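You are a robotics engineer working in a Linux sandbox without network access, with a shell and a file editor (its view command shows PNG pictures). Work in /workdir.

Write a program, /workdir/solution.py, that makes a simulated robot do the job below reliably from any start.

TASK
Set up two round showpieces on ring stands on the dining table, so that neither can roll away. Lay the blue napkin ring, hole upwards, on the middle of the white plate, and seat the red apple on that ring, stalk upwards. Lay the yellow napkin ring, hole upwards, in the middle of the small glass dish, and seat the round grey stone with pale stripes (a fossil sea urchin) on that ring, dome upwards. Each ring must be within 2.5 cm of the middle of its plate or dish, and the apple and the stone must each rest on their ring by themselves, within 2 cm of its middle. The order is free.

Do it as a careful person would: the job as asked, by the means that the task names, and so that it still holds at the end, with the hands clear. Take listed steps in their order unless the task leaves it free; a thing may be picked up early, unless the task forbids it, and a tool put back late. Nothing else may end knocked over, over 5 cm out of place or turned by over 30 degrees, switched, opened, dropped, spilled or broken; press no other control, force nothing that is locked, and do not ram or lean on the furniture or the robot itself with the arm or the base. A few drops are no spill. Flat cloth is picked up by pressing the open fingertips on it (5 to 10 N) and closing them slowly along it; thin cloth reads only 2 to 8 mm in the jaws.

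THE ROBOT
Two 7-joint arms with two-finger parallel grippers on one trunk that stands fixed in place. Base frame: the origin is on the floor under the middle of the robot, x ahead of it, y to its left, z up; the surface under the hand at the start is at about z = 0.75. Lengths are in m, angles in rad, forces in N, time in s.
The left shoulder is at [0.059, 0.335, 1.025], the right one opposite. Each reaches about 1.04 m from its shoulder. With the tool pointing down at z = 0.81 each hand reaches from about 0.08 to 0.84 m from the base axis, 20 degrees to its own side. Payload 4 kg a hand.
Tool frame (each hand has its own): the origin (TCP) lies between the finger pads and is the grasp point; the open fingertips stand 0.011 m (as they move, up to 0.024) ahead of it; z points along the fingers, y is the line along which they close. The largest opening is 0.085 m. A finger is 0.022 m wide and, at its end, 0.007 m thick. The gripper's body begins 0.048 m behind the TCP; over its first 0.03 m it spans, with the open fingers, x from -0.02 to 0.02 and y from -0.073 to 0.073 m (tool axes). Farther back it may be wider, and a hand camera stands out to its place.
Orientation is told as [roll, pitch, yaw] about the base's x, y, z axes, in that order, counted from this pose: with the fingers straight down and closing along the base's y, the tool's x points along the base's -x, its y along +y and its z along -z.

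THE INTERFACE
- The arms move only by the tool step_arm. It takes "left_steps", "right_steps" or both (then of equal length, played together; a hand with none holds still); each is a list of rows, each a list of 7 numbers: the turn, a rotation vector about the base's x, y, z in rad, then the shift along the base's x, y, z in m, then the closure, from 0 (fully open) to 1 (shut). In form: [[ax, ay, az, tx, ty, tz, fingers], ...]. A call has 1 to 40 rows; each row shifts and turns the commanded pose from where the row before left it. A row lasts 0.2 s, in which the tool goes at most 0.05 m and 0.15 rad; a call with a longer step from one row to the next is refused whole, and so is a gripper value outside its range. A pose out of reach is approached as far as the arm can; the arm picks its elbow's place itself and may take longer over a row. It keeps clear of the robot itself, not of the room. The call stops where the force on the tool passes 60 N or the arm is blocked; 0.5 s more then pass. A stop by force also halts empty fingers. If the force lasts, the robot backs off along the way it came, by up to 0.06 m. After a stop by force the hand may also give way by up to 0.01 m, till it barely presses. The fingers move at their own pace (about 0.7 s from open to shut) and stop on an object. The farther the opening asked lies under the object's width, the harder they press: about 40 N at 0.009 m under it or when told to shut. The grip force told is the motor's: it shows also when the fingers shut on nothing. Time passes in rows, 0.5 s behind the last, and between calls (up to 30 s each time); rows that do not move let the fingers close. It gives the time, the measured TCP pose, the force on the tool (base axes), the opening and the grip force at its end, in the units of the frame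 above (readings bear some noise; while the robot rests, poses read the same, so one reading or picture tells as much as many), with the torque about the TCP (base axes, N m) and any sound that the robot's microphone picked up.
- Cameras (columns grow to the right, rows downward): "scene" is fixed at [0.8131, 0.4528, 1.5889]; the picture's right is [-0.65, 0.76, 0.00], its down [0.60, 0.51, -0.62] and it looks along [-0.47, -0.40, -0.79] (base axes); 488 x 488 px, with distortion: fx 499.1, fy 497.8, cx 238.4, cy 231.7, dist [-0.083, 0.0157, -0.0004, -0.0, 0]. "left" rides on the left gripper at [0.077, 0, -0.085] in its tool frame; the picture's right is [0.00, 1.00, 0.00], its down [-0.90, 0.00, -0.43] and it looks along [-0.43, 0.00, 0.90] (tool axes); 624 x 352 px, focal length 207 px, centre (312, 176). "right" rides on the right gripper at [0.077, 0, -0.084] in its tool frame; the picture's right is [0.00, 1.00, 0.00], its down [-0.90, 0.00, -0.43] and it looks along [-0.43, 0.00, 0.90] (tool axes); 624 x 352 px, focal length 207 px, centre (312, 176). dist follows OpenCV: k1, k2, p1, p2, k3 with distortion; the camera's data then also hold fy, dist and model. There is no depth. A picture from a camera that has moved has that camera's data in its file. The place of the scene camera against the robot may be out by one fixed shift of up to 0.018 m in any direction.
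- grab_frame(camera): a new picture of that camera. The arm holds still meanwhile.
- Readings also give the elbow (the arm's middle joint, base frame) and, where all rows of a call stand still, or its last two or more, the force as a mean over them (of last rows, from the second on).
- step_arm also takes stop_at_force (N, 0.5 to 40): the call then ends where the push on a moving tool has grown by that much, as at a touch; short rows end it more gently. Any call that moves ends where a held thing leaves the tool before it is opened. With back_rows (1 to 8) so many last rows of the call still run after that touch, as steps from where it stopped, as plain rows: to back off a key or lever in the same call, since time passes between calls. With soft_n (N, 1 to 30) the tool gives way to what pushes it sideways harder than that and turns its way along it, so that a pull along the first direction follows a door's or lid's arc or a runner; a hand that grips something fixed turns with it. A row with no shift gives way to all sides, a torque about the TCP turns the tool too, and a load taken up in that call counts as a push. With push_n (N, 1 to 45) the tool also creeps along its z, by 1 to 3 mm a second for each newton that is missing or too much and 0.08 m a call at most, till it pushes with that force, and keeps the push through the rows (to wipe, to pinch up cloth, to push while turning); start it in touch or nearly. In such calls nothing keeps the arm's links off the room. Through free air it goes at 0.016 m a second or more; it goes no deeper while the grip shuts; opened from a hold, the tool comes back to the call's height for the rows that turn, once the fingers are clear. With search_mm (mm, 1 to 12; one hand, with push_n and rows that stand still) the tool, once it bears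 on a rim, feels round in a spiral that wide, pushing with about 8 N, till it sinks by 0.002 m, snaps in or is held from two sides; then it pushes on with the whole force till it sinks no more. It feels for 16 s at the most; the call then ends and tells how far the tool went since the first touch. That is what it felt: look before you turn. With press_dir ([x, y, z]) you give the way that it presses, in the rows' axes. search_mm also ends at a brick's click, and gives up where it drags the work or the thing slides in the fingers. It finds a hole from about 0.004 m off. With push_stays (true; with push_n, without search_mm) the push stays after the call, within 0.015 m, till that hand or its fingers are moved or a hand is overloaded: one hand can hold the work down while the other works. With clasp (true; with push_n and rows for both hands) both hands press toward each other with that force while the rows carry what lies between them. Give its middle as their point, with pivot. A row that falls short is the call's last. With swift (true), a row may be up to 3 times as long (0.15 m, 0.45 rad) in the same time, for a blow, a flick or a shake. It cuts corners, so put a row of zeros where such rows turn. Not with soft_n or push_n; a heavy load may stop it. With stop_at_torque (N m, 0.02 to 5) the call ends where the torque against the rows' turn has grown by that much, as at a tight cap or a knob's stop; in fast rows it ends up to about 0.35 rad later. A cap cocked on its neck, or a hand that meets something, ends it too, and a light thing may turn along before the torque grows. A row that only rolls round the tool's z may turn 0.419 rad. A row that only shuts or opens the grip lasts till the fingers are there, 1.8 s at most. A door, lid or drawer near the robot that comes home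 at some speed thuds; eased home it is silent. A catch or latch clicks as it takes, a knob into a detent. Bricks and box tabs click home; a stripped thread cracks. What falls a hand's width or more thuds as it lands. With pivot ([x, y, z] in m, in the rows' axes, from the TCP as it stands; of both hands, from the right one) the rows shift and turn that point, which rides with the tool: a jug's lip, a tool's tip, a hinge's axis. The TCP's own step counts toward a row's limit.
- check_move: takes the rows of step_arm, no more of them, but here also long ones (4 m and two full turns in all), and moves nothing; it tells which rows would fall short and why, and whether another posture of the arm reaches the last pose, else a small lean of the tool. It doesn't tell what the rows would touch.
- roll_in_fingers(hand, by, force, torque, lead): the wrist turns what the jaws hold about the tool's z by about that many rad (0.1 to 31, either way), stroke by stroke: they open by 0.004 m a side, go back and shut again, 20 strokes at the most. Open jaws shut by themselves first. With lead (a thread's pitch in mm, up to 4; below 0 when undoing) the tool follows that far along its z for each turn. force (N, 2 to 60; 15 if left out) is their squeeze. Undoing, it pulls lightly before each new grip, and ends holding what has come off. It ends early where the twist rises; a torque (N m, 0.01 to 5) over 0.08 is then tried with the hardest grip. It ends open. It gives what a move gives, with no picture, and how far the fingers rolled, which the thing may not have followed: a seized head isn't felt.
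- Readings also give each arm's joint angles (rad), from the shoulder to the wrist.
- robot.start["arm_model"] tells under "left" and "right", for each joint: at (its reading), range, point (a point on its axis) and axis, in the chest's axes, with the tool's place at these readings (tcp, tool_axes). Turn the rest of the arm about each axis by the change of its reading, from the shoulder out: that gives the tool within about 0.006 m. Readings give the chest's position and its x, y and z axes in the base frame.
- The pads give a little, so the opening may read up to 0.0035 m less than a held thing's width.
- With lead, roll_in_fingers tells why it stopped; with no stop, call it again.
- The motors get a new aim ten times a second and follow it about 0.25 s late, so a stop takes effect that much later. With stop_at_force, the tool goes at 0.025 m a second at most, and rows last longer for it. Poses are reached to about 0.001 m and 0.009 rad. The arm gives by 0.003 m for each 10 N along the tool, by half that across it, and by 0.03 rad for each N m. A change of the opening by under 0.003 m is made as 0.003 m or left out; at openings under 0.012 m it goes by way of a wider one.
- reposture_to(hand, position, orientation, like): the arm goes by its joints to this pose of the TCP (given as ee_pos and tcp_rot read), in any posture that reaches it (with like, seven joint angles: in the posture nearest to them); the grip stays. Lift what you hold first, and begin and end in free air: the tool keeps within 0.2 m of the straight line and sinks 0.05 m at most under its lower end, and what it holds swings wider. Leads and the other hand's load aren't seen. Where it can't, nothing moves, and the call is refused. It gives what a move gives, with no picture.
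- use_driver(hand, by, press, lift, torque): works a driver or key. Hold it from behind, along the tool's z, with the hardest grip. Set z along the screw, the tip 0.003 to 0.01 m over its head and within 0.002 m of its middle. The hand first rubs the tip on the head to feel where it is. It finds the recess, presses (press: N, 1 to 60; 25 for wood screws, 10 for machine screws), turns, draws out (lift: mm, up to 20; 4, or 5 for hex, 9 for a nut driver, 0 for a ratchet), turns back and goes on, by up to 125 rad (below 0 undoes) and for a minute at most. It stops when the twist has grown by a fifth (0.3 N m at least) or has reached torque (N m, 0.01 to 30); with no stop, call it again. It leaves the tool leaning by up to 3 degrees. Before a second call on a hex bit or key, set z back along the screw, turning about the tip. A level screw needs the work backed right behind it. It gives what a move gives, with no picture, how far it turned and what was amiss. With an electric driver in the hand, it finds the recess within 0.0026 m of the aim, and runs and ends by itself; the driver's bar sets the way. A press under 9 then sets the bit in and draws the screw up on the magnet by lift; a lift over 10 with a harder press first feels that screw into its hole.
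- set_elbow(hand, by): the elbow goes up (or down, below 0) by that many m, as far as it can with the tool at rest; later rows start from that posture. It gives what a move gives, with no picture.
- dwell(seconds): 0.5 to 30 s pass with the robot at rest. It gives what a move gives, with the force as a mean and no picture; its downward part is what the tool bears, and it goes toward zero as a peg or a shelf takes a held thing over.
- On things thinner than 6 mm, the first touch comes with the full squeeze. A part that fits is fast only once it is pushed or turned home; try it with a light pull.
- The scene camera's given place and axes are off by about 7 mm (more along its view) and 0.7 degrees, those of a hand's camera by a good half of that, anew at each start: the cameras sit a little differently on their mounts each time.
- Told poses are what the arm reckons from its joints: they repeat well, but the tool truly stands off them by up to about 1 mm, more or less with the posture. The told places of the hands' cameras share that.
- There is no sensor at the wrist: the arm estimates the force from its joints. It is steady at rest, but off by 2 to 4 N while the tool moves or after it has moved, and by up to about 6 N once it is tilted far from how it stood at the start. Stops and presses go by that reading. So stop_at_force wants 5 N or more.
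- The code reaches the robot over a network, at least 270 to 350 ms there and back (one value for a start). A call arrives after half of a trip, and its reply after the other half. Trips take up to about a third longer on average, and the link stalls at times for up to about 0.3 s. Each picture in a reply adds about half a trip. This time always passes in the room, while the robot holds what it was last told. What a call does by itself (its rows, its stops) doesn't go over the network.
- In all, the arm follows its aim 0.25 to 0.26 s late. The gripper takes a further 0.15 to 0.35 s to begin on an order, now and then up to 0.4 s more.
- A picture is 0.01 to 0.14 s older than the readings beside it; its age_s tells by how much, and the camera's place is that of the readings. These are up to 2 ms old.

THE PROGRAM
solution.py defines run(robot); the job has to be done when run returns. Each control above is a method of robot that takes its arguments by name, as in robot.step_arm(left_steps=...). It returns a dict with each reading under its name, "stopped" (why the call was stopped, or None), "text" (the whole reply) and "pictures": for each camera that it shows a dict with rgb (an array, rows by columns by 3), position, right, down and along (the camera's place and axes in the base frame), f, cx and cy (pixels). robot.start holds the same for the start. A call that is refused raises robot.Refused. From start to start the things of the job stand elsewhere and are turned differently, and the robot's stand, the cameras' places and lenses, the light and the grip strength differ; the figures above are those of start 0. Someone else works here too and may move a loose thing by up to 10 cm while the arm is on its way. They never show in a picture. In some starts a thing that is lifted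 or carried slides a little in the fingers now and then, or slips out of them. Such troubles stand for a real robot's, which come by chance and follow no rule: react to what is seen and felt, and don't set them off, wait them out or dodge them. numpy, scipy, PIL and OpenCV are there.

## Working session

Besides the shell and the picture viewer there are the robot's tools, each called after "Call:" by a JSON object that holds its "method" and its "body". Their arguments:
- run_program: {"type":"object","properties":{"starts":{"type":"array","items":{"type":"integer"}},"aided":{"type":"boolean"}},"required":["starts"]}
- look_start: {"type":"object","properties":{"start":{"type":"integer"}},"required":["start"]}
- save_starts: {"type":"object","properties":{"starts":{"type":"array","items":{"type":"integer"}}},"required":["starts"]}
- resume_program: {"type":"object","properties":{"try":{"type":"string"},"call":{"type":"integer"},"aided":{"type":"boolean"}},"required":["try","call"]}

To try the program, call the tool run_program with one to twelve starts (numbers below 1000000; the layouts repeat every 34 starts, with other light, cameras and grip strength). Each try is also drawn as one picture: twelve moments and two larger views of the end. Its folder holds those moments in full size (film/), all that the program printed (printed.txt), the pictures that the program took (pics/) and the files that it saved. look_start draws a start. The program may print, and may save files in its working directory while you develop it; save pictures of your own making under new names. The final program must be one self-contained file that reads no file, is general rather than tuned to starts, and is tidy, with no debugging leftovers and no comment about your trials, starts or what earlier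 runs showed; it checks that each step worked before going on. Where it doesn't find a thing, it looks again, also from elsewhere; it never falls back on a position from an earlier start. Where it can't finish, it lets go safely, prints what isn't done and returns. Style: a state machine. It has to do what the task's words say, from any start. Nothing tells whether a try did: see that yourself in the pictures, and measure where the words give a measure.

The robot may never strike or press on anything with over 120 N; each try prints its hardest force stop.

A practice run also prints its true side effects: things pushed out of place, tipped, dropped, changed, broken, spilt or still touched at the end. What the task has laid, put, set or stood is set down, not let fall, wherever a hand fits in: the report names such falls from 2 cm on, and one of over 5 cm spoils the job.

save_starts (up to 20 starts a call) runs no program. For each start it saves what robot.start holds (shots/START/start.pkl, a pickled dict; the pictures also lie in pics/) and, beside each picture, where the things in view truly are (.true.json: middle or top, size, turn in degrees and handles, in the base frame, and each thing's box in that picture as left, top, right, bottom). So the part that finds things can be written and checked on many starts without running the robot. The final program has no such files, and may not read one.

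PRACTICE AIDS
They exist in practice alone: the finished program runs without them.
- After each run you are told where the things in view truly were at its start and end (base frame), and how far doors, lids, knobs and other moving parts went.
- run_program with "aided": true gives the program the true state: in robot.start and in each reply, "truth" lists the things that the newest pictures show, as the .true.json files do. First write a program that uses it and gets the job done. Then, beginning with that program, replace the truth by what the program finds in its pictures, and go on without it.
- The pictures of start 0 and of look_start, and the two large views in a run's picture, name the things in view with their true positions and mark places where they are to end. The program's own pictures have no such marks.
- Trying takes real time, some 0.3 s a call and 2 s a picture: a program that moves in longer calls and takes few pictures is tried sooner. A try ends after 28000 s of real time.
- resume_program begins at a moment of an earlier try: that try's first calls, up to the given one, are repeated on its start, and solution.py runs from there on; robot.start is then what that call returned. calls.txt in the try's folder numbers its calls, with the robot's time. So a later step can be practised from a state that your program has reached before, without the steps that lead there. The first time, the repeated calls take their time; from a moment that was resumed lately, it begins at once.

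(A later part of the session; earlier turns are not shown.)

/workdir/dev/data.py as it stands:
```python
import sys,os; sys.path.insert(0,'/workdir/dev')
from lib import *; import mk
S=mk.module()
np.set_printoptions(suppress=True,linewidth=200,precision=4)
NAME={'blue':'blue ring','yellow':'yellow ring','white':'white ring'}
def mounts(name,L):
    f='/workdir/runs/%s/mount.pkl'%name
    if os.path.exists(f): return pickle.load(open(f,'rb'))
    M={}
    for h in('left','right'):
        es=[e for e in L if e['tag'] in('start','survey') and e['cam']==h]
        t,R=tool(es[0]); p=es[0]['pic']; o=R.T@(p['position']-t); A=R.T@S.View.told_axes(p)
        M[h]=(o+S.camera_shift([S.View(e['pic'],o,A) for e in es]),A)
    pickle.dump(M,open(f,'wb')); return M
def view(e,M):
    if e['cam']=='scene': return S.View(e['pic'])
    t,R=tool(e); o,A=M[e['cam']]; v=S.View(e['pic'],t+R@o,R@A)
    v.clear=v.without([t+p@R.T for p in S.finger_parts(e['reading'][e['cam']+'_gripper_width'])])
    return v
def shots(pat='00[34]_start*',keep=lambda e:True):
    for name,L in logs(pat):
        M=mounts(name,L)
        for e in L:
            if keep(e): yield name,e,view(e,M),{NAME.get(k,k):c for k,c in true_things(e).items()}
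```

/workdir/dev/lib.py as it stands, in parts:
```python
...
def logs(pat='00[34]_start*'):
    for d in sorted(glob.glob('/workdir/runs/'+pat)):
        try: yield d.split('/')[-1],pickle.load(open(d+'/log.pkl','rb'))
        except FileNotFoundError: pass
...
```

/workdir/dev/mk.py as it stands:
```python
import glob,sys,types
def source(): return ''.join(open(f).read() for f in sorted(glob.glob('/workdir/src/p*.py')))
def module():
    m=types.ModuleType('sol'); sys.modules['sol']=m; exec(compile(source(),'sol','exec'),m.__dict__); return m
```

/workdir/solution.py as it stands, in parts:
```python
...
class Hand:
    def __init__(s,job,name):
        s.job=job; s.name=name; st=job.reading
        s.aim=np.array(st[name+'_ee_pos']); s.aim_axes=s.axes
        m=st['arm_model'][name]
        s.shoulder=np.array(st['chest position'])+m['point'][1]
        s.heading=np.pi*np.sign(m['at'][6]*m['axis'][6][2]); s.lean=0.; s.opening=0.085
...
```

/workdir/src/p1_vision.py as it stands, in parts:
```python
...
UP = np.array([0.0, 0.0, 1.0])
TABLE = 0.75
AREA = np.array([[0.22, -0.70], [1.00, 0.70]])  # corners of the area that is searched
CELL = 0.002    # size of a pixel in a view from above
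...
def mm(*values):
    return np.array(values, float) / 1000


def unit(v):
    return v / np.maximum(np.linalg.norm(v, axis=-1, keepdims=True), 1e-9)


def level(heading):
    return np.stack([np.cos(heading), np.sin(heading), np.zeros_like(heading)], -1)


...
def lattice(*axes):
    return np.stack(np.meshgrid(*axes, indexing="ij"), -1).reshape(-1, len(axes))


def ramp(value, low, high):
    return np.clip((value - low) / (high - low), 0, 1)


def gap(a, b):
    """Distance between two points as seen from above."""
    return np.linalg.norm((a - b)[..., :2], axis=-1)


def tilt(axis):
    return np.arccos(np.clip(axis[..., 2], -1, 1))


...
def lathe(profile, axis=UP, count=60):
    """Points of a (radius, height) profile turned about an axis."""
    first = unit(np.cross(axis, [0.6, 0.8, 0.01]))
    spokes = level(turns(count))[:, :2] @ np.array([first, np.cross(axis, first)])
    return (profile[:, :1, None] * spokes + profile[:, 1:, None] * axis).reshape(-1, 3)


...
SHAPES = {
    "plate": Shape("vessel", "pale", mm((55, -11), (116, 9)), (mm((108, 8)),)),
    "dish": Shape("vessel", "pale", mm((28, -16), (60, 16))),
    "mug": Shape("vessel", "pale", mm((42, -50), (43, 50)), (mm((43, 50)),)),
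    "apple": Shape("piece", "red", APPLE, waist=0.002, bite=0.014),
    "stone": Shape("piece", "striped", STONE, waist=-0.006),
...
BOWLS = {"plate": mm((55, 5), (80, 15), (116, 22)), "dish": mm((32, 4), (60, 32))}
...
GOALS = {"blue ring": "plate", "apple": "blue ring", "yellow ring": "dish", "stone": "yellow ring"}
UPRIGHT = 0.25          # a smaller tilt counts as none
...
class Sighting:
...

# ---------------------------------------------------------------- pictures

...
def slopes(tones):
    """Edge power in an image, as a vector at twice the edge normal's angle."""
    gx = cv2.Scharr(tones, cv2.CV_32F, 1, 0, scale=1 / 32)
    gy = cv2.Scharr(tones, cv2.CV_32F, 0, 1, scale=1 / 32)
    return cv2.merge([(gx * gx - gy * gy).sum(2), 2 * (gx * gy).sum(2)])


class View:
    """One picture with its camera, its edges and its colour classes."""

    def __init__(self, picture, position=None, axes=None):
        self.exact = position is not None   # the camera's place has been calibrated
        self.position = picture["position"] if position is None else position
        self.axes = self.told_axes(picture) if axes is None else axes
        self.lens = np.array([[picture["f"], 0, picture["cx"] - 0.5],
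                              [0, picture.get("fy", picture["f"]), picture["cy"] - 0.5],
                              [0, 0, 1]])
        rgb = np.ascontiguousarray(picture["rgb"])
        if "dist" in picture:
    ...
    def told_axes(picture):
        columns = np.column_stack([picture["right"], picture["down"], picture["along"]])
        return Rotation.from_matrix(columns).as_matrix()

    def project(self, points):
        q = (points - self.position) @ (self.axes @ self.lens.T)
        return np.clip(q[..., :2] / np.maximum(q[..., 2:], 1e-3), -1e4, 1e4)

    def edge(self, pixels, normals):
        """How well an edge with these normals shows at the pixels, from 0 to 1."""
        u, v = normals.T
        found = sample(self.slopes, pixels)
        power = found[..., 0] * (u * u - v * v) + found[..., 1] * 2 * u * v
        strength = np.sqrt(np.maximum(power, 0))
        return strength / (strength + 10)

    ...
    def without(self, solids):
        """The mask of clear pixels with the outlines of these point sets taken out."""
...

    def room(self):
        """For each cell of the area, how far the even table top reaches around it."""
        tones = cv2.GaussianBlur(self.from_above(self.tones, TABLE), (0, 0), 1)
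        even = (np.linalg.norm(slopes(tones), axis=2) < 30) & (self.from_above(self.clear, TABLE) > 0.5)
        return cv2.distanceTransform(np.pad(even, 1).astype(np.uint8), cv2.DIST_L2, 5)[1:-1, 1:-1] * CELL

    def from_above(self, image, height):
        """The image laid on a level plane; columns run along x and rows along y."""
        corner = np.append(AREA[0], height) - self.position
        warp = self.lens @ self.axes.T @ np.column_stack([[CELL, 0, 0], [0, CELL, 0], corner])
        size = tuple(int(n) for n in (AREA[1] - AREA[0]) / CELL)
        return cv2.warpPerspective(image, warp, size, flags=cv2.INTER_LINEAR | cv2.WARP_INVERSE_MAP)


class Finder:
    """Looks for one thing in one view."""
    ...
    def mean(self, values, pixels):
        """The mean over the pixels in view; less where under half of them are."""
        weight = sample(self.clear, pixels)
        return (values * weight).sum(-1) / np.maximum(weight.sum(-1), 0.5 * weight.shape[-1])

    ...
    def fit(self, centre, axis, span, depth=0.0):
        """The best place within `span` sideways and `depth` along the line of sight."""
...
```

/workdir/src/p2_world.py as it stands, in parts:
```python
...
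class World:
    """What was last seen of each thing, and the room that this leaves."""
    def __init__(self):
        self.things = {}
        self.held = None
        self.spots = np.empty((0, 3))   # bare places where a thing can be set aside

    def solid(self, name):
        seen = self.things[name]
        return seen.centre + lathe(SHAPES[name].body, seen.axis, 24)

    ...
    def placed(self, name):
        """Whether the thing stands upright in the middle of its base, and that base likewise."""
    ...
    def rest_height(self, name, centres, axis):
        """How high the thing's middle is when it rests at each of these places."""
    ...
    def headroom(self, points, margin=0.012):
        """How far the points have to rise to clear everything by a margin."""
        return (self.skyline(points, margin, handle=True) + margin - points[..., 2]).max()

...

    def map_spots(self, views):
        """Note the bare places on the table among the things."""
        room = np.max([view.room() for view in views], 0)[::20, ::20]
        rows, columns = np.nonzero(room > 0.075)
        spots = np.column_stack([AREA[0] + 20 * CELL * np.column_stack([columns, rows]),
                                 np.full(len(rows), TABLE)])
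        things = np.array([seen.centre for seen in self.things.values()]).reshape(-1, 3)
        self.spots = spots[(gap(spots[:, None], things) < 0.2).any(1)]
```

View /workdir/dev/m1.png

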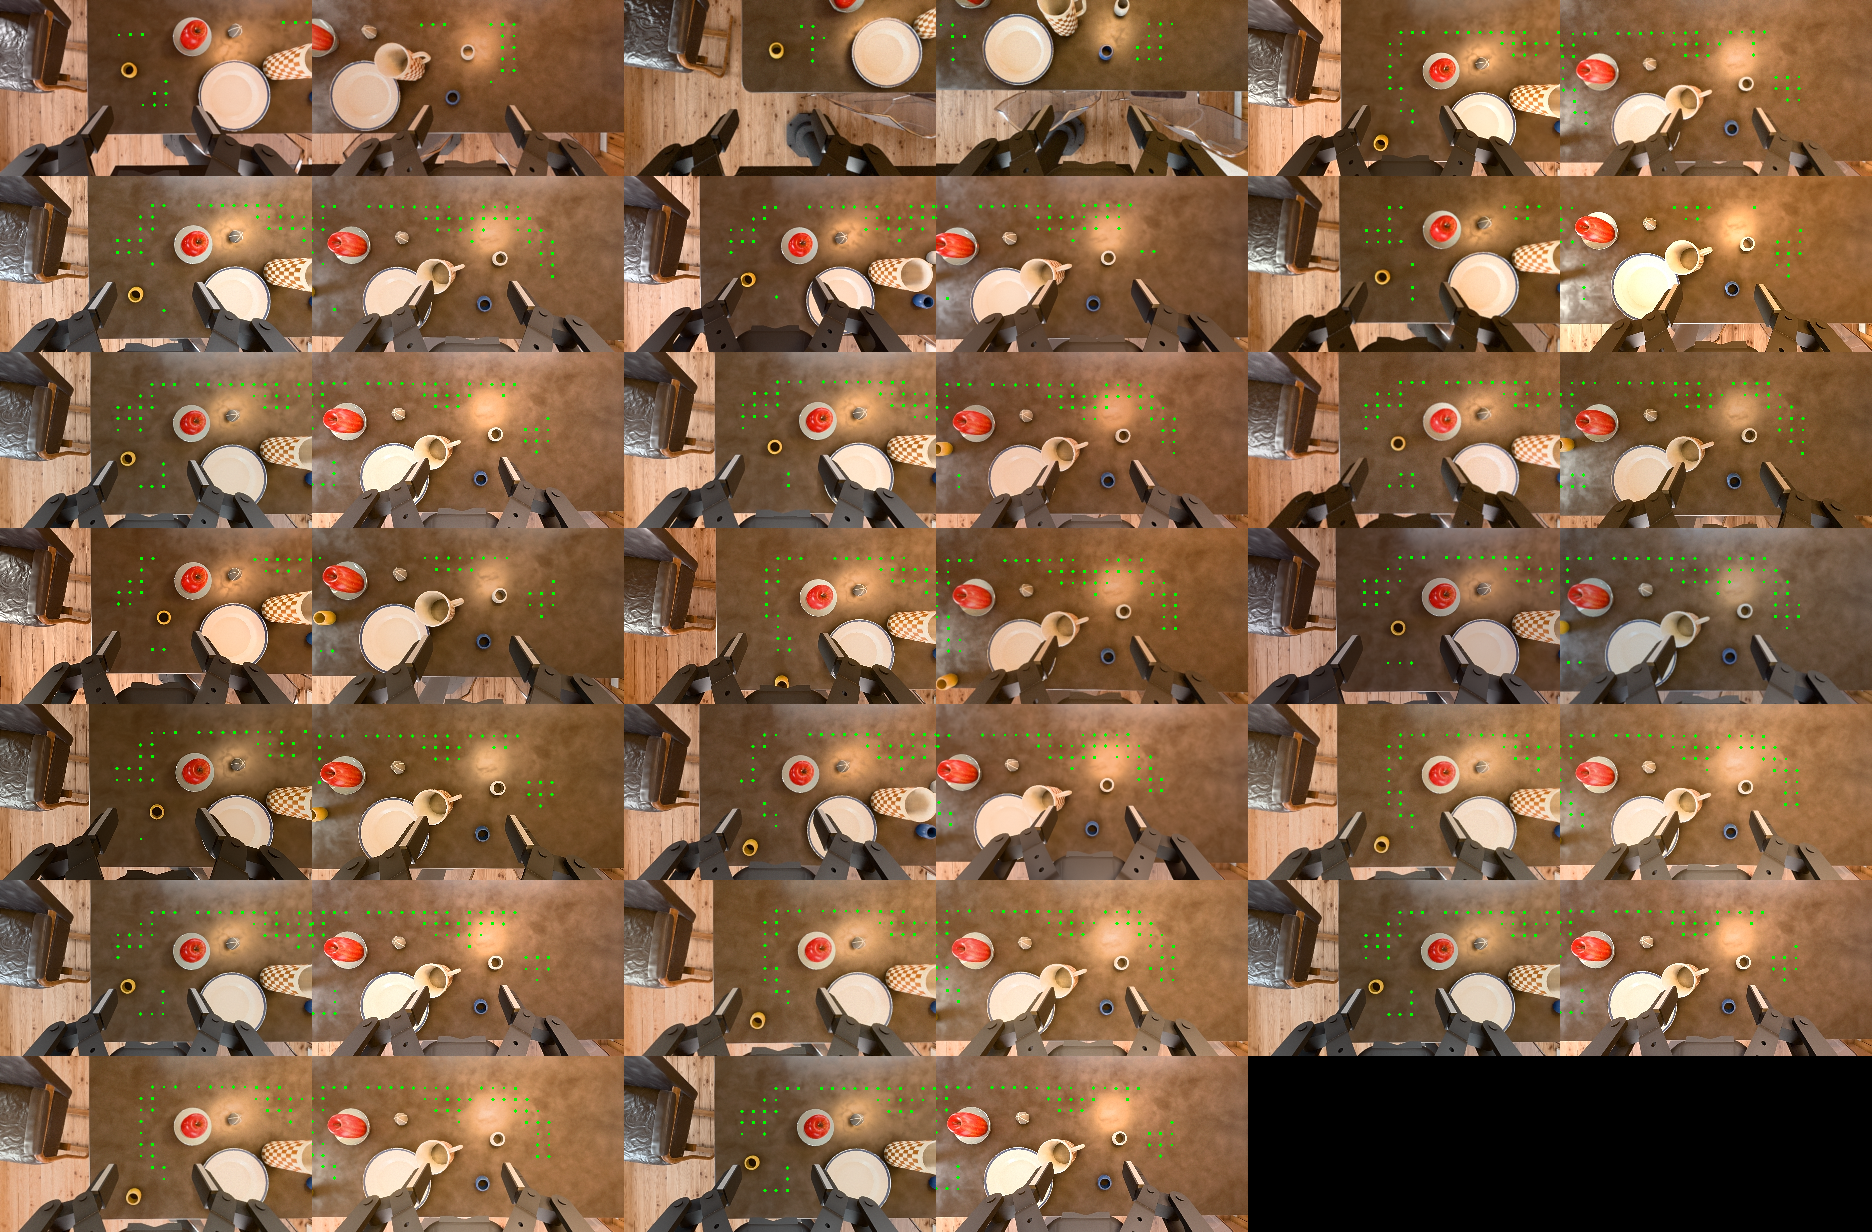

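```bash
cd /workdir; python3 - <<'EOF'
s=open('src/p1_vision.py').read()
a=s.index("    def room(self):"); b=s.index("    def from_above(self")
s=s[:a]+'''    def even(self):
        """Which cells of the area show a surface without edges."""
        tones = cv2.GaussianBlur(self.from_above(self.tones, TABLE), (0, 0), 1)
        return (np.linalg.norm(slopes(tones), axis=2) < 30) & (self.from_above(self.clear, TABLE) > 0.5)

'''+s[b:]
open('src/p1_vision.py','w').write(s)
s=open('src/p2_world.py').read()
a=s.index("    def map_spots(")
s=s[:a]+'''    def map_spots(self, views):
        """Note the places among the things that lie well within the edges of the table."""
        even = np.any([view.even() for view in views], 0)
        rows, columns = np.indices(even.shape)
        cells = np.dstack([AREA[0, 0] + CELL * columns, AREA[0, 1] + CELL * rows, np.full(even.shape, TABLE)])
        among = np.zeros_like(even)
        for name, seen in self.things.items():
            offset = gap(cells, seen.centre)
            among |= offset < 0.2
            if name in GOALS:
                even |= offset < SHAPES[name].radius + 0.02
        room = CELL * cv2.distanceTransform(np.pad(even, 1).astype(np.uint8), cv2.DIST_L2, 5)[1:-1, 1:-1]
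        self.spots = cells[among & (room > 0.075) & (rows % 20 == 0) & (columns % 20 == 0)]

    def free_spots(self, name):
        """The noted places that have room for this thing now."""
        return self.spots[self.skyline(self.spots, SHAPES[name].radius + 0.04, name, handle=True) <= TABLE]
'''
s=s.replace("   # bare places where a thing can be set aside","   # where a thing may be set aside")
open('src/p2_world.py','w').write(s)
EOF
cat > src/p3_hand.py <<'EOF'


# ---------------------------------------------------------------- the hands

OPEN = 0.085
TRAVEL = 0.895      # height of the TCP at which an empty hand clears all that stands on the table
WRIST = 0.31        # from the TCP back to the wrist
WRIST_RANGE = (0.275, 0.713)    # from the shoulder
MIRROR = np.array([1, -1, 1])
# Edges of an open finger that its own camera sees, in the tool frame.
FINGER_EDGES = mm(((11, 50, -25), (11, 50, 7)), ((11, 44.1, -25), (11, 44.1, 7)),
                  ((11, 45, -27), (11, 49, -27)), ((11, 45, 8.5), (11, 49, 8.5)),
                  ((-11, 43, -22), (-11, 43, 6)), ((-9, 43, 10), (9, 43, 10)),
                  ((11, 36.7, -41), (11, 26.7, -53)), ((11, 7, -49.5), (11, 14, -49.5)))
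# The gripper's body, its camera and the wrist, in the tool frame.
HOUSING = np.vstack([lathe(mm((42, -80), (42, -115), (46, -150), (47, -200), (47, -250)), UP, 12),
                     lattice(mm(-60), mm(-20, 20), mm(-85, -130)),
                     lattice(mm(70, 92, 115), mm(-25, 25), mm(-85, -135)),
                     lattice(mm(60, 100), mm(-47, 47), mm(-145, -185))])


class Trouble(Exception):
    """A step did not work out."""


@dataclass(frozen=True, eq=False)
class Pose:
    """Fingers down and leaning towards the heading, with the camera on that side."""
    position: np.ndarray
    heading: float
    lean: float

    @property
    def axes(self):
        ahead, lean = level(self.heading), np.asarray(self.lean)[..., None]
        x = np.cos(lean) * ahead + np.sin(lean) * UP
        z = np.sin(lean) * ahead - np.cos(lean) * UP
        return np.stack([x, np.cross(z, x), z], -1)

    def carried(self, points):
        """Points of the tool frame in the base frame."""
        return self.position[..., None, :] + points @ np.swapaxes(self.axes, -1, -2)

    def shifted(self, shift):
        return replace(self, position=self.position + shift)

    def at_height(self, z):
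        return self.shifted((z - self.position[2]) * UP)

    def way_to(self, other, count):
        return [Pose(*(a + (b - a) * share for a, b in zip(vars(self).values(), vars(other).values())))
                for share in np.linspace(0, 1, count + 1)[1:]]


def fingertip(width):
    """How far the fingertips stand ahead of the TCP at an opening."""
    return np.interp(width, mm(16, 42.5, 60, 77, 85), mm(24.1, 22.2, 19.1, 14.3, 11))


def finger_parts(width):
    """Convex point sets of the pads, their links and the palm, in the tool frame."""
    inner, tip = width / 2, fingertip(width)
    pad = lattice(mm(-11, 0, 11), inner + mm(0, 7.5), tip + mm(0, -19, -38))
    knuckle = lattice(mm(-12, 12), inner + mm(2, 18), tip + mm(-38, -48))
    root = lattice(mm(-18, 18), [0.018, inner + 0.031], mm(-62, -75))
    palm = lattice(mm(-12, 12), mm(-30, 0, 30), mm(-49, -70))
    link = np.vstack([knuckle, root])
    return [pad, pad * MIRROR, link, link * MIRROR, palm]


def hand_points(width):
    return np.vstack([*finger_parts(width), HOUSING])


def camera_shift(views):
    """How far a hand's camera sits off its told place, from views of its open fingers."""
    edges = np.concatenate([FINGER_EDGES, FINGER_EDGES * MIRROR])
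    lines = [np.linspace(a, b, max(4, int(np.linalg.norm(b - a) / 0.003))) for a, b in edges]
    points = np.vstack(lines)
    tangents = np.vstack([np.gradient(line, axis=0) for line in lines])
    shift, span = np.zeros(3), mm(12, 12, 20)
    for count in (21, 9, 9):
        shifts = shift + lattice(*[np.linspace(-1, 1, count)] * 3) * span
        score = 0
        for view in views:
            along = unit(view.project(points + tangents) - view.project(points))
            pixels = view.project(points - (shifts @ view.axes.T)[:, None])
            score = score + view.edge(pixels, along[:, ::-1] * [1, -1]).mean(1)
        shift, span = shifts[np.argmax(score)], span * 3 / (count - 1)
    return views[0].axes @ shift


class Hand:
    """One arm with its gripper and its camera."""

    def __init__(self, robot, name):
        self.robot, self.name = robot, name
        model = robot.start["arm_model"][name]
        self.shoulder = np.add(robot.start["chest position"], model["point"][1])
        self.side = np.sign(self.shoulder[1])
        self.home = Pose(np.array([0.55, 0.28 * self.side, 1.0]), 0.0, np.radians(25))
        self.opening = OPEN
        self.gripping = False
        # The hand starts half a turn from heading 0, on the side that its last joint stands on.
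        self.pose = Pose(None, np.pi * np.sign(model["at"][6] * model["axis"][6][2]), 0.0)
        self.read(robot.start)
        picture = robot.start["pictures"][name]
        self.camera_place = self.axes.T @ (picture["position"] - self.pose.position)
        self.camera_axes = self.axes.T @ View.told_axes(picture)

    def read(self, reply):
        turn = Rotation.from_euler("xyz", reply[f"{self.name}_tcp_rot"])
        self.axes = turn.as_matrix() @ np.diag([-1, 1, -1])
        heading = np.arctan2(self.axes[0, 1], -self.axes[1, 1])
        heading += 2 * np.pi * np.round((self.pose.heading - heading) / (2 * np.pi))
        self.pose = Pose(np.array(reply[f"{self.name}_ee_pos"]), heading, np.arcsin(self.axes[2, 0]))
        self.width = reply[f"{self.name}_gripper_width"]
        self.squeeze = reply[f"{self.name}_gripper_force"]

    def picture(self):
        return self.robot.grab_frame(camera=self.name)["pictures"][self.name]

    def calibrate(self):
        pictures = self.robot.start["pictures"][self.name], self.picture()
        self.camera_place += camera_shift([View(p, self.camera_place, self.camera_axes) for p in pictures])

    def view(self):
        position = self.pose.position
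        view = View(self.picture(), position + self.axes @ self.camera_place, self.axes @ self.camera_axes)
        view.clear = view.without(position + part @ self.axes.T for part in finger_parts(self.width))
        return view

    def rows(self, poses):
        """Rows that lead from where the hand stands through these poses."""
        closure = float(np.clip(1 - self.opening / OPEN, 0, 1))
        rows, position, axes = [], self.pose.position, self.axes
        for pose in poses:
            turn = Rotation.from_matrix(pose.axes @ axes.T).as_rotvec()
            rows.append([*turn.tolist(), *(pose.position - position).tolist(), closure])
            position, axes = pose.position, pose.axes
        return rows

    def can_pass(self, *poses):
        way = [step for a, b in zip((self.pose, *poses), poses) for step in a.way_to(b, 4)]
        return "would fall short" not in self.robot.check_move(**{f"{self.name}_steps": self.rows(way)})["text"]

    def step(self, poses, **options):
        """Run through the poses in one call; tell whether it was stopped."""
        reply = self.robot.step_arm(**{f"{self.name}_steps": self.rows(poses)}, **options)
        self.read(reply)
        if self.gripping and self.squeeze < 5:
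            self.gripping = False
            raise Trouble("nothing is left between the fingers")
        return reply["stopped"] is not None

    def reach(self, target, stride, **options):
        """Go straight to a pose; tell whether it was stopped on the way."""
        turn = np.hypot(target.heading - self.pose.heading, target.lean - self.pose.lean)
        count = int(max(np.linalg.norm(target.position - self.pose.position) / stride, turn / 0.12)) + 1
        way = self.pose.way_to(target, count)
        return any(self.step(way[first:first + 40], **options) for first in range(0, count, 40))

    def move(self, target, stride=0.03, **options):
        for _ in range(2):
            stopped = self.reach(target, stride, **options)
            if np.linalg.norm(target.position - self.pose.position) < 0.004:
                return
            if stopped:
                break
        raise Trouble(f"the {self.name} hand did not get through")

    def rise(self, height=TRAVEL):
        if self.pose.position[2] < height - 0.004:
            self.move(self.pose.at_height(height), 0.02)

    def park(self):
        if np.linalg.norm(self.pose.position - self.home.position) > 0.01:
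            self.rise()
            self.opening = OPEN
            self.move(self.home)

    def set_fingers(self, opening):
        self.opening, self.gripping = opening, False
        self.step([self.pose])
EOF
cat > src/p4_plan.py <<'EOF'


# ---------------------------------------------------------------- planning

TURNS = np.radians(np.arange(-120, 121, 12))    # headings, from the shoulder's bearing
LEANS = np.radians(np.arange(-35, 56, 5))


def wide(name):
    """The opening with which the fingers pass round a thing."""
    return min(OPEN, 2 * SHAPES[name].radius + 0.016)


def grip_position(world, name, seen, pose):
    """Where the TCP has to be, as the tool is turned in `pose`, to grip a thing by its waist."""
    shape, axes = SHAPES[name], pose.axes
    width = 2 * shape.radius
    position = seen.centre + shape.waist * seen.axis - (fingertip(width) - shape.bite) * axes[..., 2]
    # Over a low waist the pads must stay off the ground, and so grip with their lowest corner.
    lowest = replace(pose, position=position).carried(finger_parts(width)[0])[..., 2].min(-1)
    ground = seen.centre[2] + lathe(shape.body, seen.axis)[:, 2].min()
    lift = np.maximum(ground + 0.002 - lowest, 0)[..., None]
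    return position + lift * (UP + np.tan(pose.lean)[..., None] * level(pose.heading))


class Stances:
    """All the ways in which a hand could stand at a thing, and what speaks against each."""

    def __init__(self, world, hand, name, seen):
        bearing = np.arctan2(*(seen.centre - hand.shoulder)[1::-1])
        self.all = Pose(None, *np.meshgrid(bearing + TURNS, LEANS, indexing="ij"))
        self.all = replace(self.all, position=grip_position(world, name, seen, self.all))
        self.cost = (0.6 * TURNS[:, None] ** 2 + 2 * (LEANS - np.radians(12)) ** 2
                     + 3 * max(0, -hand.side * seen.centre[1]))

        wrist = self.all.position - WRIST * self.all.axes[..., 2] - hand.shoulder
        for rise in (0, TRAVEL - self.all.position[..., 2:]):
            stretch = np.linalg.norm(wrist + rise * UP, axis=-1)
            self.cost += 0.3 * ramp(stretch, WRIST_RANGE[1] - 0.02, WRIST_RANGE[1])
            self.cost[(stretch < WRIST_RANGE[0]) | (stretch > WRIST_RANGE[1])] = np.inf

        points = self.all.carried(hand_points(wide(name)))
        for margin, handle, weight in ((0.001, False, 30), (0.006, False, 4), (0.014, True, 1.5)):
            skyline = world.skyline(points, margin, name, handle)
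            depth = np.where(skyline > TABLE, skyline + margin / 2, TABLE) - points[..., 2]
            self.cost += weight * np.sqrt(ramp(depth, 0, 0.01).sum(-1))

    def pose(self, turn, lean):
        return Pose(*(values[turn, lean] for values in vars(self.all).values()))


@dataclass(eq=False)
class Errand:
    """One thing to be picked up and set down, on its base or else on a spot of the table."""
    name: str
    base: str
    spot: np.ndarray
    hand: Hand
    pick: Pose
    place: Pose
    offset: np.ndarray = None   # the thing's middle and axis in the tool frame, once it is held
    axis: np.ndarray = None


def standing_at(world, name, spot, axis=UP):
    return Sighting(np.append(spot[:2], world.rest_height(name, spot[None], axis)), axis)


def tilt_cost(name, axes_in_tool, on_base):
    """What speaks against setting a held thing down at each lean, for the tilt that it then has."""
    ups = Pose(None, np.zeros_like(LEANS), LEANS).axes[:, 2]
    cosine = axes_in_tool @ ups.T
    left = np.arccos(np.clip(np.abs(cosine) if SHAPES[name].kind == "ring" else cosine, -1, 1))
    return np.where(left < 0.2, 40 * left ** 2, np.inf) if on_base else 20 * left


def plan(world, hands, name, base):
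    """The best errand that a hand can reach, or None."""
    seen, choices = world.things[name], []
    goal = world.things.get(GOALS[name], seen).centre
    if base:
        spots = {0: goal}
    else:
        spots = {2 * gap(spot, seen.centre) + 4 * gap(spot, goal) + 1e-6 * i: spot
                 for i, spot in enumerate(world.free_spots(name))}
    for hand in hands:
        picks = Stances(world, hand, name, seen)
        axes_in_tool = seen.axis @ picks.all.axes
        pick_cost = picks.cost + 30 * axes_in_tool[..., 1] ** 2 + 2 * gap(hand.pose.position, seen.centre)
        tilts = tilt_cost(name, axes_in_tool, base is not None)
        for detour in sorted(spots)[:16]:
            places = Stances(world, hand, name, standing_at(world, name, spots[detour]))
            cost = pick_cost[..., None] + tilts + places.cost.min(0) + detour
            for turn, lean, last in zip(*np.unravel_index(np.argsort(cost, axis=None)[:12], cost.shape)):
                place = places.pose(np.argmin(places.cost[:, last]), last)
                errand = Errand(name, base, spots[detour], hand, picks.pose(turn, lean), place)
                choices.append((cost[turn, lean, last], errand))
    for cost, errand in sorted(choices, key=lambda choice: choice[0])[:30]:
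        over_pick, over_place = errand.pick.at_height(TRAVEL), errand.place.at_height(TRAVEL)
        if cost < np.inf and errand.hand.can_pass(over_pick, errand.pick, errand.pick.shifted(0.05 * UP),
                                                  errand.place.shifted(0.05 * UP), errand.place, over_place):
            return errand
    return None
EOF
cat > src/p5_job.py <<'EOF'


# ---------------------------------------------------------------- the state machine

NEEDED = (*BOWLS, *GOALS)
MAX_PICKS = 7       # for each thing
MAX_TROUBLES = 14
MAX_STATES = 400
# Further places to look from, for the left hand: x, y, heading and lean in degrees.
LOOKOUTS = ((0.45, 0.10, -30, 15), (0.72, 0.14, -15, 40), (0.42, 0.50, 20, 10), (0.72, 0.45, 10, 40))


class State(Enum):
    SURVEY = auto()
    SEARCH = auto()
    CHOOSE = auto()
    APPROACH = auto()
    GRASP = auto()
    CARRY = auto()
    SET_DOWN = auto()
    RELEASE = auto()
    RECOVER = auto()
    REVIEW = auto()
    GIVE_UP = auto()
    DONE = auto()


class Job:
    """Each state is a method that does one step, checks it and names the next state."""

    def __init__(self, robot):
        self.robot = robot
        self.hands = [Hand(robot, "left"), Hand(robot, "right")]
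        self.world = World()
        self.errand = None
        self.picks = Counter()
        self.troubles = 0
        self.unfound = set()    # things that a whole search did not turn up
        self.reviewed = False   # nothing has been touched since the last look at the whole table

    def run(self):
        state = State.SURVEY
        for _ in range(MAX_STATES):
            try:
                state = getattr(self, state.name.lower())()
            except (Trouble, self.robot.Refused) as trouble:
                print(f"{state.name}: {trouble}")
                self.troubles += 1
                state = State.RECOVER if self.troubles < MAX_TROUBLES else State.GIVE_UP
            if state in (State.DONE, State.GIVE_UP):
                break
        if state is not State.DONE:
            self.give_up()
        self.report()

    # ------------------------------------------------------------ states

    def survey(self):
        """Bring both cameras over the table, calibrate them and find the things."""
        for hand in self.hands:
            hand.park()
            hand.calibrate()
        self.world.map_spots(self.look_at_table())
        return State.CHOOSE

    def search(self):
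        """Look for missing things, from more and more places."""
        self.look_at_table()
        for x, y, heading, lean in LOOKOUTS:
            for hand in self.hands:
                pose = Pose(np.array([x, y * hand.side, 0.97]), np.radians(heading) * hand.side, np.radians(lean))
                if self.missing() and hand.can_pass(pose):
                    hand.move(pose)
                    self.world.observe([hand.view(), self.scene()], SHAPES)
                    hand.park()
        self.unfound |= self.missing()
        return State.CHOOSE

    def choose(self):
        """Plan the first step that is still to do."""
        if self.missing():
            return State.SEARCH
        world = self.world
        for name, base in GOALS.items():
            if world.placed(name) or name not in world.things or not world.placed(base):
                continue
            blocker = world.blocker(name)
            name = blocker or name
            if self.picks[name] >= MAX_PICKS:
                continue
            direct = not blocker and tilt(world.things[name].axis) < UPRIGHT
            self.errand = (direct and plan(world, self.hands, name, base)) or plan(world, self.hands, name, None)
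            if self.errand:
                return State.APPROACH
        return State.DONE if self.reviewed else State.REVIEW

    def approach(self):
        """Go down round the thing in stages, as long as each look finds it where it was."""
        errand, hand = self.errand, self.errand.hand
        for other in self.hands:
            if other is not hand:
                other.park()
        hand.rise()
        hand.opening = wide(errand.name)
        hand.move(errand.pick.at_height(TRAVEL))
        if not self.still_there(SHAPES, 0.012):
            return State.CHOOSE
        tips = errand.pick.carried(finger_parts(hand.width)[0])[:, 2].min()
        top = self.world.solid(errand.name)[:, 2].max()
        hand.move(errand.pick.shifted((top + 0.015 - tips) * UP), 0.02)
        if not self.still_there([errand.name], 0.004):
            return State.CHOOSE
        hand.move(errand.pick, 0.005, stop_at_force=10)
        if not self.still_there([errand.name], 0.004):
            hand.rise()
            return State.CHOOSE
        return State.GRASP

    def grasp(self):
        """Close the fingers and make sure that the thing sits well between them."""
        errand, hand, world = self.errand, self.errand.hand, self.world
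        self.picks[errand.name] += 1
        self.reviewed = False
        width, seen = 2 * SHAPES[errand.name].radius, world.things[errand.name]
        hand.set_fingers(width - 0.014)
        if hand.squeeze < 8 or abs(hand.width - width) > 0.008:
            raise Trouble(f"the fingers missed the {errand.name}")
        errand.offset = hand.axes.T @ (seen.centre - hand.pose.position)
        errand.axis = hand.axes.T @ seen.axis
        if self.look_in_hand(hand.view()) > 0.007:
            raise Trouble(f"the {errand.name} is gripped off its middle")
        world.held, hand.gripping = errand.name, True
        return State.CARRY

    def carry(self):
        """Bring the thing to where the camera sees past it to its base, and check that base."""
        errand, hand = self.errand, self.errand.hand
        for _ in range(4):
            place = self.resting_pose()
            back = -(SHAPES[errand.name].radius + 0.02) * level(place.heading)
            self.convey(place.shifted(back) if errand.base else place)
            view = hand.view()
            self.look_in_hand(view)
            self.world.observe([view], SHAPES)
            if errand.base and (not self.world.placed(errand.base) or self.world.blocker(errand.name)):
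                raise Trouble(f"the {errand.base} is not ready for the {errand.name}")
            if gap(self.resting_pose().position, place.position) < 0.015:
                return State.SET_DOWN
        raise Trouble(f"the place for the {errand.name} does not keep still")

    def set_down(self):
        """Lower the thing until it is borne, and check that it is then where it should be."""
        hand = self.errand.hand
        self.convey(self.resting_pose())
        for _ in range(3):
            self.look_in_hand(hand.view())
            place = self.resting_pose()
            hand.move(place.shifted(0.010 * UP), 0.015)
            self.touch_down(place)
            self.look_in_hand(hand.view())
            if gap(self.resting_pose().position, hand.pose.position) < 0.0035:
                return State.RELEASE
            hand.move(hand.pose.shifted(0.010 * UP), 0.01)
        raise Trouble(f"the {self.errand.name} does not come down in the middle")

    def release(self):
        """Let go, draw the hand straight up, and see how the thing stands by itself."""
        hand = self.errand.hand
        self.let_go()
        self.world.observe([hand.view()], SHAPES, closely=self.errand.name)
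        return State.CHOOSE

    def recover(self):
        """Set aside what is still held; with empty fingers, back off and look again."""
        errand = self.errand
        if errand is None:
            return State.SURVEY
        if errand.hand.gripping:
            aside = errand.base and plan(self.world, [errand.hand], errand.name, None)
            if not aside:
                self.lower_here()
                return State.RELEASE
            errand.base, errand.spot, errand.place = None, aside.spot, aside.place
            return State.CARRY
        self.let_go()
        self.world.things.pop(errand.name, None)
        self.world.observe([errand.hand.view()], SHAPES)
        return State.CHOOSE

    def review(self):
        """With both hands out of the way, check the whole table once more."""
        self.look_at_table()
        self.reviewed = True
        return State.CHOOSE

    def give_up(self):
        """Put down what is held and take the hands away, as far as that still works."""
        steps = [self.lower_here, self.let_go] if self.errand else []
        for step in (*steps, self.look_at_table):
            try:
                step()
            except (Trouble, self.robot.Refused) as trouble:
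                print(f"GIVE_UP: {trouble}")

    def report(self):
        for name, base in GOALS.items():
            if self.world.placed(name):
                print(f"Done: the {name} stands on the {base}.")
            else:
                lost = [thing for thing in (name, base) if thing not in self.world.things]
                reason = f" The {lost[0]} was not found." if lost else ""
                print(f"Not done: the {name} does not stand as it should on the {base}.{reason}")

    # ------------------------------------------------------------ looking

    def missing(self):
        self.unfound -= set(self.world.things)
        return set(NEEDED) - set(self.world.things) - self.unfound

    def scene(self):
        return View(self.robot.grab_frame(camera="scene")["pictures"]["scene"])

    def look_at_table(self):
        for hand in self.hands:
            hand.park()
        views = [hand.view() for hand in self.hands]
        self.world.observe([*views, self.scene()], SHAPES)
        return views

    def still_there(self, names, tolerance):
        """Look with the working hand; if the thing to pick has hardly changed, aim at it afresh."""
        errand, world = self.errand, self.world
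        before = world.things[errand.name]
        world.observe([errand.hand.view()], names, closely=errand.name)
        seen = world.things.get(errand.name)
        if (seen is None or gap(seen.centre, before.centre) > tolerance or seen.axis @ before.axis < 0.96
                or (errand.base and world.placed(errand.name))):
            return False
        errand.pick = replace(errand.pick, position=grip_position(world, errand.name, seen, errand.pick))
        return True

    def look_in_hand(self, view):
        """Measure how the thing sits in the fingers; tell how far it has shifted across the pads."""
        errand, hand = self.errand, self.errand.hand
        finder = Finder(view, errand.name, view.clear)
        seen = finder.fit(hand.pose.position + hand.axes @ errand.offset, hand.axes @ errand.axis, 0.01, 0.012)
        if seen.score < 0.3:
            raise Trouble(f"the {errand.name} does not show between the fingers")
        before, errand.offset = errand.offset, hand.axes.T @ (seen.centre - hand.pose.position)
        self.world.things[errand.name] = seen
        return abs(errand.offset[0] - before[0])

    # ------------------------------------------------------------ moving a held thing

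    def resting_pose(self):
        """The pose of the hand in which the held thing rests where it is to go."""
        errand, world = self.errand, self.world
        spot = world.things[errand.base].centre if errand.base else errand.spot
        axes = errand.place.axes
        resting = standing_at(world, errand.name, spot, axes @ errand.axis)
        return replace(errand.place, position=resting.centre - axes @ errand.offset)

    def convey(self, target):
        """Carry the held thing over a pose, no higher than the things on the way demand."""
        errand, hand = self.errand, self.errand.hand
        load = errand.offset + lathe(SHAPES[errand.name].body, errand.axis, 12)
        points = np.vstack([hand_points(hand.width), load])
        height = max(hand.pose.position[2], target.position[2] + 0.02)
        start = hand.pose.at_height(height)
        way = [start, *start.way_to(target.at_height(height), 30)]
        height += max(0, self.world.headroom(np.array([pose.carried(points) for pose in way])))
        if "mug" not in self.world.things:
            height = max(height, TRAVEL + 0.01)
        hand.rise(height)
        hand.move(target.at_height(height), 0.02)

    def touch_down(self, place):
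        """Go down slowly until the hand feels the thing being borne at about this pose."""
        hand = self.errand.hand
        for _ in range(3):
            if not hand.reach(place.shifted(-0.010 * UP), 0.001, stop_at_force=5):
                raise Trouble(f"nothing bears the {self.errand.name}")
            if hand.pose.position[2] < place.position[2] + 0.005:
                return
        if hand.pose.position[2] > place.position[2] + 0.012:
            raise Trouble(f"something is in the way of the {self.errand.name}")

    def lower_here(self):
        """Lower what is held onto whatever lies beneath it."""
        hand = self.errand.hand
        if hand.gripping:
            hand.reach(hand.pose.at_height(TABLE + 0.015), 0.002, stop_at_force=6)

    def let_go(self):
        hand = self.errand.hand
        self.world.held = None
        hand.set_fingers(max(hand.width, wide(self.errand.name)))
        hand.rise(min(TRAVEL, hand.pose.position[2] + 0.02))
        hand.rise()


def run(robot):
    Job(robot).run()
EOF
cat > dev/tail.py <<'EOF'


# ======================= development wrapper =======================
import builtins, pickle, time, traceback
_OUT = open('out.txt', 'w'); _LOG = []; _J = {}
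def dbg(*a): builtins.print(*a, file=_OUT, flush=True)
def print(*a): builtins.print(*a); dbg('PRINT', *a)
np.set_printoptions(suppress=True, precision=4, linewidth=250)
class Proxy:
    def __init__(s, r):
        s.r = r; s.start = r.start; s.Refused = r.Refused; s.reading = {k: v for k, v in r.start.items() if k != 'pictures'}; s.checks = 0
        for c in ('scene', 'left', 'right'): _LOG.append(dict(tag='start', cam=c, pic=r.start['pictures'][c], reading=s.reading, truth=r.start.get('truth'), things={}))
    def step_arm(s, **k):
        h = 'left' if 'left_steps' in k else 'right'
        if 'hook' in _J: k = _J['hook'](h, k)
        r = s.reading = s.r.step_arm(**k); rows = np.array(k[h + '_steps']); p = _J['job'].hands[h == 'right'].pose.position
        dbg('   %5.1f %s n%d' % (r['time_s'], h[0], len(rows)), np.array(r[h + '_ee_pos']), 'err', np.round(1000 * (r[h + '_ee_pos'] - p - rows[:, 3:6].sum(0)), 1), 'F', r[h + '_contact_force'], 'w', r[h + '_gripper_width'], r[h + '_gripper_force'], (r['stopped'] or '')[:110], *[l[:150] for l in r['text'].split('\n') if not l.startswith(('time', 'left', 'right', 'chest', 'stopped'))])
        return r
    def check_move(s, **k):
        r = s.r.check_move(**k)
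        if 'would fall short' in r['text']: dbg('   check:', r['text'][:200].replace('\n', ' '))
        return r
    def grab_frame(s, camera):
        r = s.r.grab_frame(camera=camera); j = _J['job']
        _LOG.append(dict(tag='%d %s %s' % (len(_LOG), _J['state'], j.errand.name.split()[0] if j.errand else ''), cam=camera, pic=r['pictures'][camera], reading=s.reading, truth=r.get('truth'),
                         things={k: (v.centre, v.axis, v.score, v.distance) for k, v in j.world.things.items()}, held=j.world.held, mount={h.name: (h.camera_place.copy(), h.camera_axes) for h in j.hands}))
        return r
_TN = {'apple': 'apple', 'stone': 'fossil sea urchin', 'dish': 'glass dish', 'plate': 'dinner plate', 'mug': 'chequered mug'}
def _desc(n, v):
    if v is None: return n + ':GONE'
    t = [t for e in _LOG[-3:][::-1] for t in e['truth'] or [] if t['name'] == _TN.get(n, 'napkin ring') and (e is _LOG[-1] or _J['state'] in ('survey', 'review', 'search'))]
    t = min(t, key=lambda t: np.linalg.norm(t['centre'] - v.centre), default=None)
    return '%s:%s s%.2f t%.0f' % (n.split()[0], np.round(v.centre, 3), v.score, np.degrees(tilt(v.axis))) + (' e%s/%s' % (np.round(1000 * (v.centre - t['centre'])).astype(int), t['tilt']) if t and n != 'mug' else '')
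def _wrap():
    for st in State:
        n = st.name.lower()
        if hasattr(Job, n):
            def f(self, _f=getattr(Job, n), _n=n):
                _J['state'] = _n; dbg(_n.upper()); r = _f(self)
                if _n == 'choose' and r is State.APPROACH:
                    e = self.errand; dbg('  plan', e.name, '->', e.base or e.spot, e.hand.name, 'pick', np.degrees([e.pick.heading, e.pick.lean]).round(), 'place', np.degrees([e.place.heading, e.place.lean]).round())
                return r
            setattr(Job, n, f)
    ob = World.observe
    def observe(self, views, names, closely=None):
        old = dict(self.things); t = time.process_time(); ob(self, views, names, closely)
        dbg('  #%d obs %.1fs' % (len(_LOG) - 1, time.process_time() - t), ' | '.join(_desc(n, self.things.get(n)) for n in SHAPES if self.things.get(n) is not old.get(n)))
    World.observe = observe
    li = Job.look_in_hand
    def look_in_hand(self, view):
        r = li(self, view); dbg('  #%d in hand' % (len(_LOG) - 1), np.round(self.errand.offset * 1000, 1), _desc(self.errand.name, self.world.things[self.errand.name])); return r
    Job.look_in_hand = look_in_hand
_wrap()
def run(robot):
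    _J['state'] = ''; j = _J['job'] = Job(Proxy(robot))
    if 'setup' in globals(): setup(j)
    try: j.run()
    except Exception: print(traceback.format_exc())
    finally: pickle.dump(_LOG, open('log.pkl', 'wb'))
EOF
cat >> dev/mk.py <<'EOF'
if __name__=='__main__':
    open('/workdir/solution.py','w').write(source()+''.join(open('/workdir/dev/%s.py'%t).read() for t in sys.argv[1:]))
EOF
python3 dev/mk.py tail; cat > dev/t_plan.py <<'EOF'
from data import *
import time,types
for name,L in logs(sys.argv[1]):
    M=mounts(name,L); W=S.World()
    V=[view(e,M) for e in L if e['tag']=='survey']
    W.observe(V,S.SHAPES); W.map_spots([v for v in V if v.exact])
    st=dict(L[0]['reading']); st['pictures']={e['cam']:e['pic'] for e in L[:3]}
    rob=types.SimpleNamespace(start=st,check_move=lambda **k:{'text':''})
    H=[S.Hand(rob,'left'),S.Hand(rob,'right')]
    for h in H: h.pose=h.home
    out=[]; t0=time.time()
    for n,b in list(S.GOALS.items())+[('stone',None)]:
        e=S.plan(W,H,n,b)
        out.append('%s %s %s %s'%(n[:3],e.hand.name[0],np.degrees([e.pick.heading,e.pick.lean]).round().astype(int),np.degrees([e.place.heading,e.place.lean]).round().astype(int)) if e else n+' NONE')
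        if e: W.things[n]=S.standing_at(W,n,e.spot)
    print(name,len(W.spots),'%.1fs'%(time.time()-t0),' | '.join(out))
EOF
cd dev; python3 t_plan.py '00[34]*'
```

```text
003_start0 64 2.2s blu r [13 10] [44 10] | app l [-15  25] [-37  25] | yel l [6 0] [-15   0] | sto l [-26  15] [-15  15] | sto l [-15  15] [-9 15]
003_start12 37 2.1s blu r [-1 10] [27 10] | app l [-31  15] [-36  15] | yel l [-3 15] [-19  15] | sto r [-17  30] [30 30] | sto l [-19  20] [-14  20]
004_start1 66 2.1s blu r [ 5 10] [40 10] | app l [-32  25] [-41  25] | yel l [-1  0] [-20   0] | sto l [-30  15] [-20  15] | sto l [-20  15] [-22  15]
004_start10 82 2.1s blu r [ 5 10] [39 10] | app l [-31  25] [-41  25] | yel l [-3  0] [-19   0] | sto l [-30  15] [-19  15] | sto l [-19  15] [-26  15]
004_start11 68 2.1s blu r [13 10] [44 10] | app l [-27  25] [-36  25] | yel l [3 0] [-15   0] | sto l [-26  15] [-15  15] | sto l [-15  15] [-25  15]
004_start13 52 2.1s blu r [ 5 10] [36 10] | app l [-18  25] [-38  25] | yel l [-1  0] [-18   0] | sto l [-28  15] [-18  15] | sto l [-18  15] [-7 15]
004_start2 75 2.1s blu r [ 5 10] [40 10] | app l [-31  25] [-41  25] | yel l [1 0] [-19   0] | sto l [-30  15] [-19  15] | sto l [-19  15] [-22  15]
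004_start3 84 2.2s blu r [ 5 10] [39 10] | app l [-31  25] [-41  25] | yel l [-8  0] [-19   0] | sto l [-30  15] [-19  15] | sto l [-19  15] [-26  15]
004_start4 82 2.1s blu r [ 5 10] [39 10] | app l [-20  25] [-41  25] | yel l [-7  0] [-20   0] | sto l [-30  15] [-20  15] | sto l [-20  15] [-22  15]
004_start5 58 2.1s blu r [ 5 10] [36 10] | app l [-30  25] [-37  25] | yel l [-12   0] [-18   0] | sto l [-28  15] [-18  15] | sto l [-18  15] [-7 15]
004_start6 74 2.1s blu r [ 5 10] [39 10] | app l [-44  20] [-41  20] | yel l [-16   0] [-19   0] | sto l [-30  15] [-19  15] | sto l [-19  15] [-26  15]
004_start7 88 2.2s blu r [ 6 10] [39 10] | app l [-31  25] [-41  25] | yel l [-8  0] [-19   0] | sto l [-30  15] [-19  15] | sto l [-19  15] [-22  15]
004_start8 75 2.1s blu r [ 5 10] [39 10] | app l [-32  25] [-41  25] | yel l [-11   0] [-20   0] | sto l [-30  15] [-20  15] | sto l [-20  15] [-22  15]
004_start9 70 2.0s blu r [12 10] [44 10] | app l [-27  25] [-37  25] | yel l [2 0] [-15   0] | sto l [-26  15] [-15  15] | sto l [-15  15] [-25  15]
```

```bash
cd /workdir; sed -i 's/APPLE, waist=0.002, bite=0.014/APPLE, waist=0.0035, bite=0.012/' src/p1_vision.py; python3 dev/mk.py tail; python3 -c "import ast;ast.parse(open('solution.py').read())"
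```

```text
(no output)
```

Call:
{"method": "run_program", "body": {"starts": [0,12], "aided": true}}

```text
start 0: the program ran to its end; ended at 161 s after 128 calls; force stops 0; side effects: none; picture: runs/008_start0/film.png
truly, at the start (base frame, m): napkin ring middle [0.45, -0.25, 0.763], turned 90.0 degrees; table plate top [0.455, 0.04, 0.755], turned 90.0 degrees; apple middle [0.64, 0.18, 0.787], turned 90.0 degrees; napkin ring middle [0.539, 0.381, 0.763], turned -102.0 degrees; table dish top [0.64, 0.18, 0.754], turned 90.0 degrees; fossil sea urchin middle [0.67, 0.03, 0.763], turned 90.0 degrees; chequered mug middle [0.556, -0.127, 0.8], turned -70.0 degrees; glass dish middle [0.64, 0.18, 0.766], turned 90.0 degrees; dinner plate middle [0.455, 0.04, 0.761], turned 90.0 degrees; napkin ring middle [0.6, -0.3, 0.763], turned 90.0 degrees
truly, at the end (base frame, m): napkin ring middle [0.456, 0.04, 0.768], turned 110.0 degrees; table plate top [0.455, 0.04, 0.755], turned 90.0 degrees; apple middle [0.457, 0.039, 0.814], turned 32.0 degrees; napkin ring middle [0.641, 0.181, 0.767], turned -129.0 degrees; table dish top [0.64, 0.18, 0.754], turned 90.0 degrees; fossil sea urchin middle [0.641, 0.182, 0.793], turned 102.0 degrees; napkin ring middle [0.6, -0.3, 0.763], turned 90.0 degrees; chequered mug middle [0.556, -0.127, 0.8], turned -70.0 degrees; glass dish middle [0.64, 0.18, 0.766], turned 90.0 degrees; dinner plate middle [0.455, 0.04, 0.761], turned 90.0 degrees
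APPROACH: the left hand did not get through
Done: the blue ring stands on the plate.
Done: the apple stands on the blue ring.
Done: the yellow ring stands on the dish.
Done: the stone stands on the yellow ring.

start 12: the program ran to its end; ended at 493 s after 943 calls; force stops 0; side effects: none; picture: runs/008_start12/film.png
truly, at the start (base frame, m): napkin ring middle [0.6, -0.35, 0.763], turned 90.0 degrees; table plate top [0.605, -0.06, 0.755], turned 90.0 degrees; apple middle [0.79, 0.08, 0.787], turned 90.0 degrees; napkin ring middle [0.613, 0.306, 0.763], turned 83.0 degrees; table dish top [0.79, 0.08, 0.754], turned 90.0 degrees; fossil sea urchin middle [0.82, -0.07, 0.763], turned 90.0 degrees; chequered mug middle [0.706, -0.227, 0.8], turned -70.0 degrees; dinner plate middle [0.605, -0.06, 0.761], turned 90.0 degrees; glass dish middle [0.79, 0.08, 0.766], turned 90.0 degrees; napkin ring middle [0.75, -0.4, 0.763], turned 90.0 degrees
truly, at the end (base frame, m): napkin ring middle [0.6, -0.35, 0.763], turned 90.0 degrees; table plate top [0.605, -0.06, 0.755], turned 90.0 degrees; apple middle [0.659, 0.141, 0.783], turned 91.0 degrees; napkin ring middle [0.79, 0.08, 0.767], turned 47.0 degrees; table dish top [0.79, 0.08, 0.754], turned 90.0 degrees; fossil sea urchin middle [0.79, 0.079, 0.793], turned 103.0 degrees; chequered mug middle [0.706, -0.227, 0.8], turned -70.0 degrees; dinner plate middle [0.605, -0.06, 0.761], turned 90.0 degrees; napkin ring middle [0.75, -0.4, 0.763], turned 90.0 degrees; glass dish middle [0.79, 0.08, 0.766], turned 90.0 degrees
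CARRY: nothing is left between the fingers
CARRY: nothing is left between the fingers
CARRY: nothing is left between the fingers
CARRY: nothing is left between the fingers
GRASP: the fingers missed the stone
GRASP: the fingers missed the stone
GRASP: the fingers missed the stone
Not done: the blue ring does not stand as it should on the plate.
Not done: the apple does not stand as it should on the blue ring.
Not done: the yellow ring does not stand as it should on the dish.
Not done: the stone does not stand as it should on the yellow ring.
```

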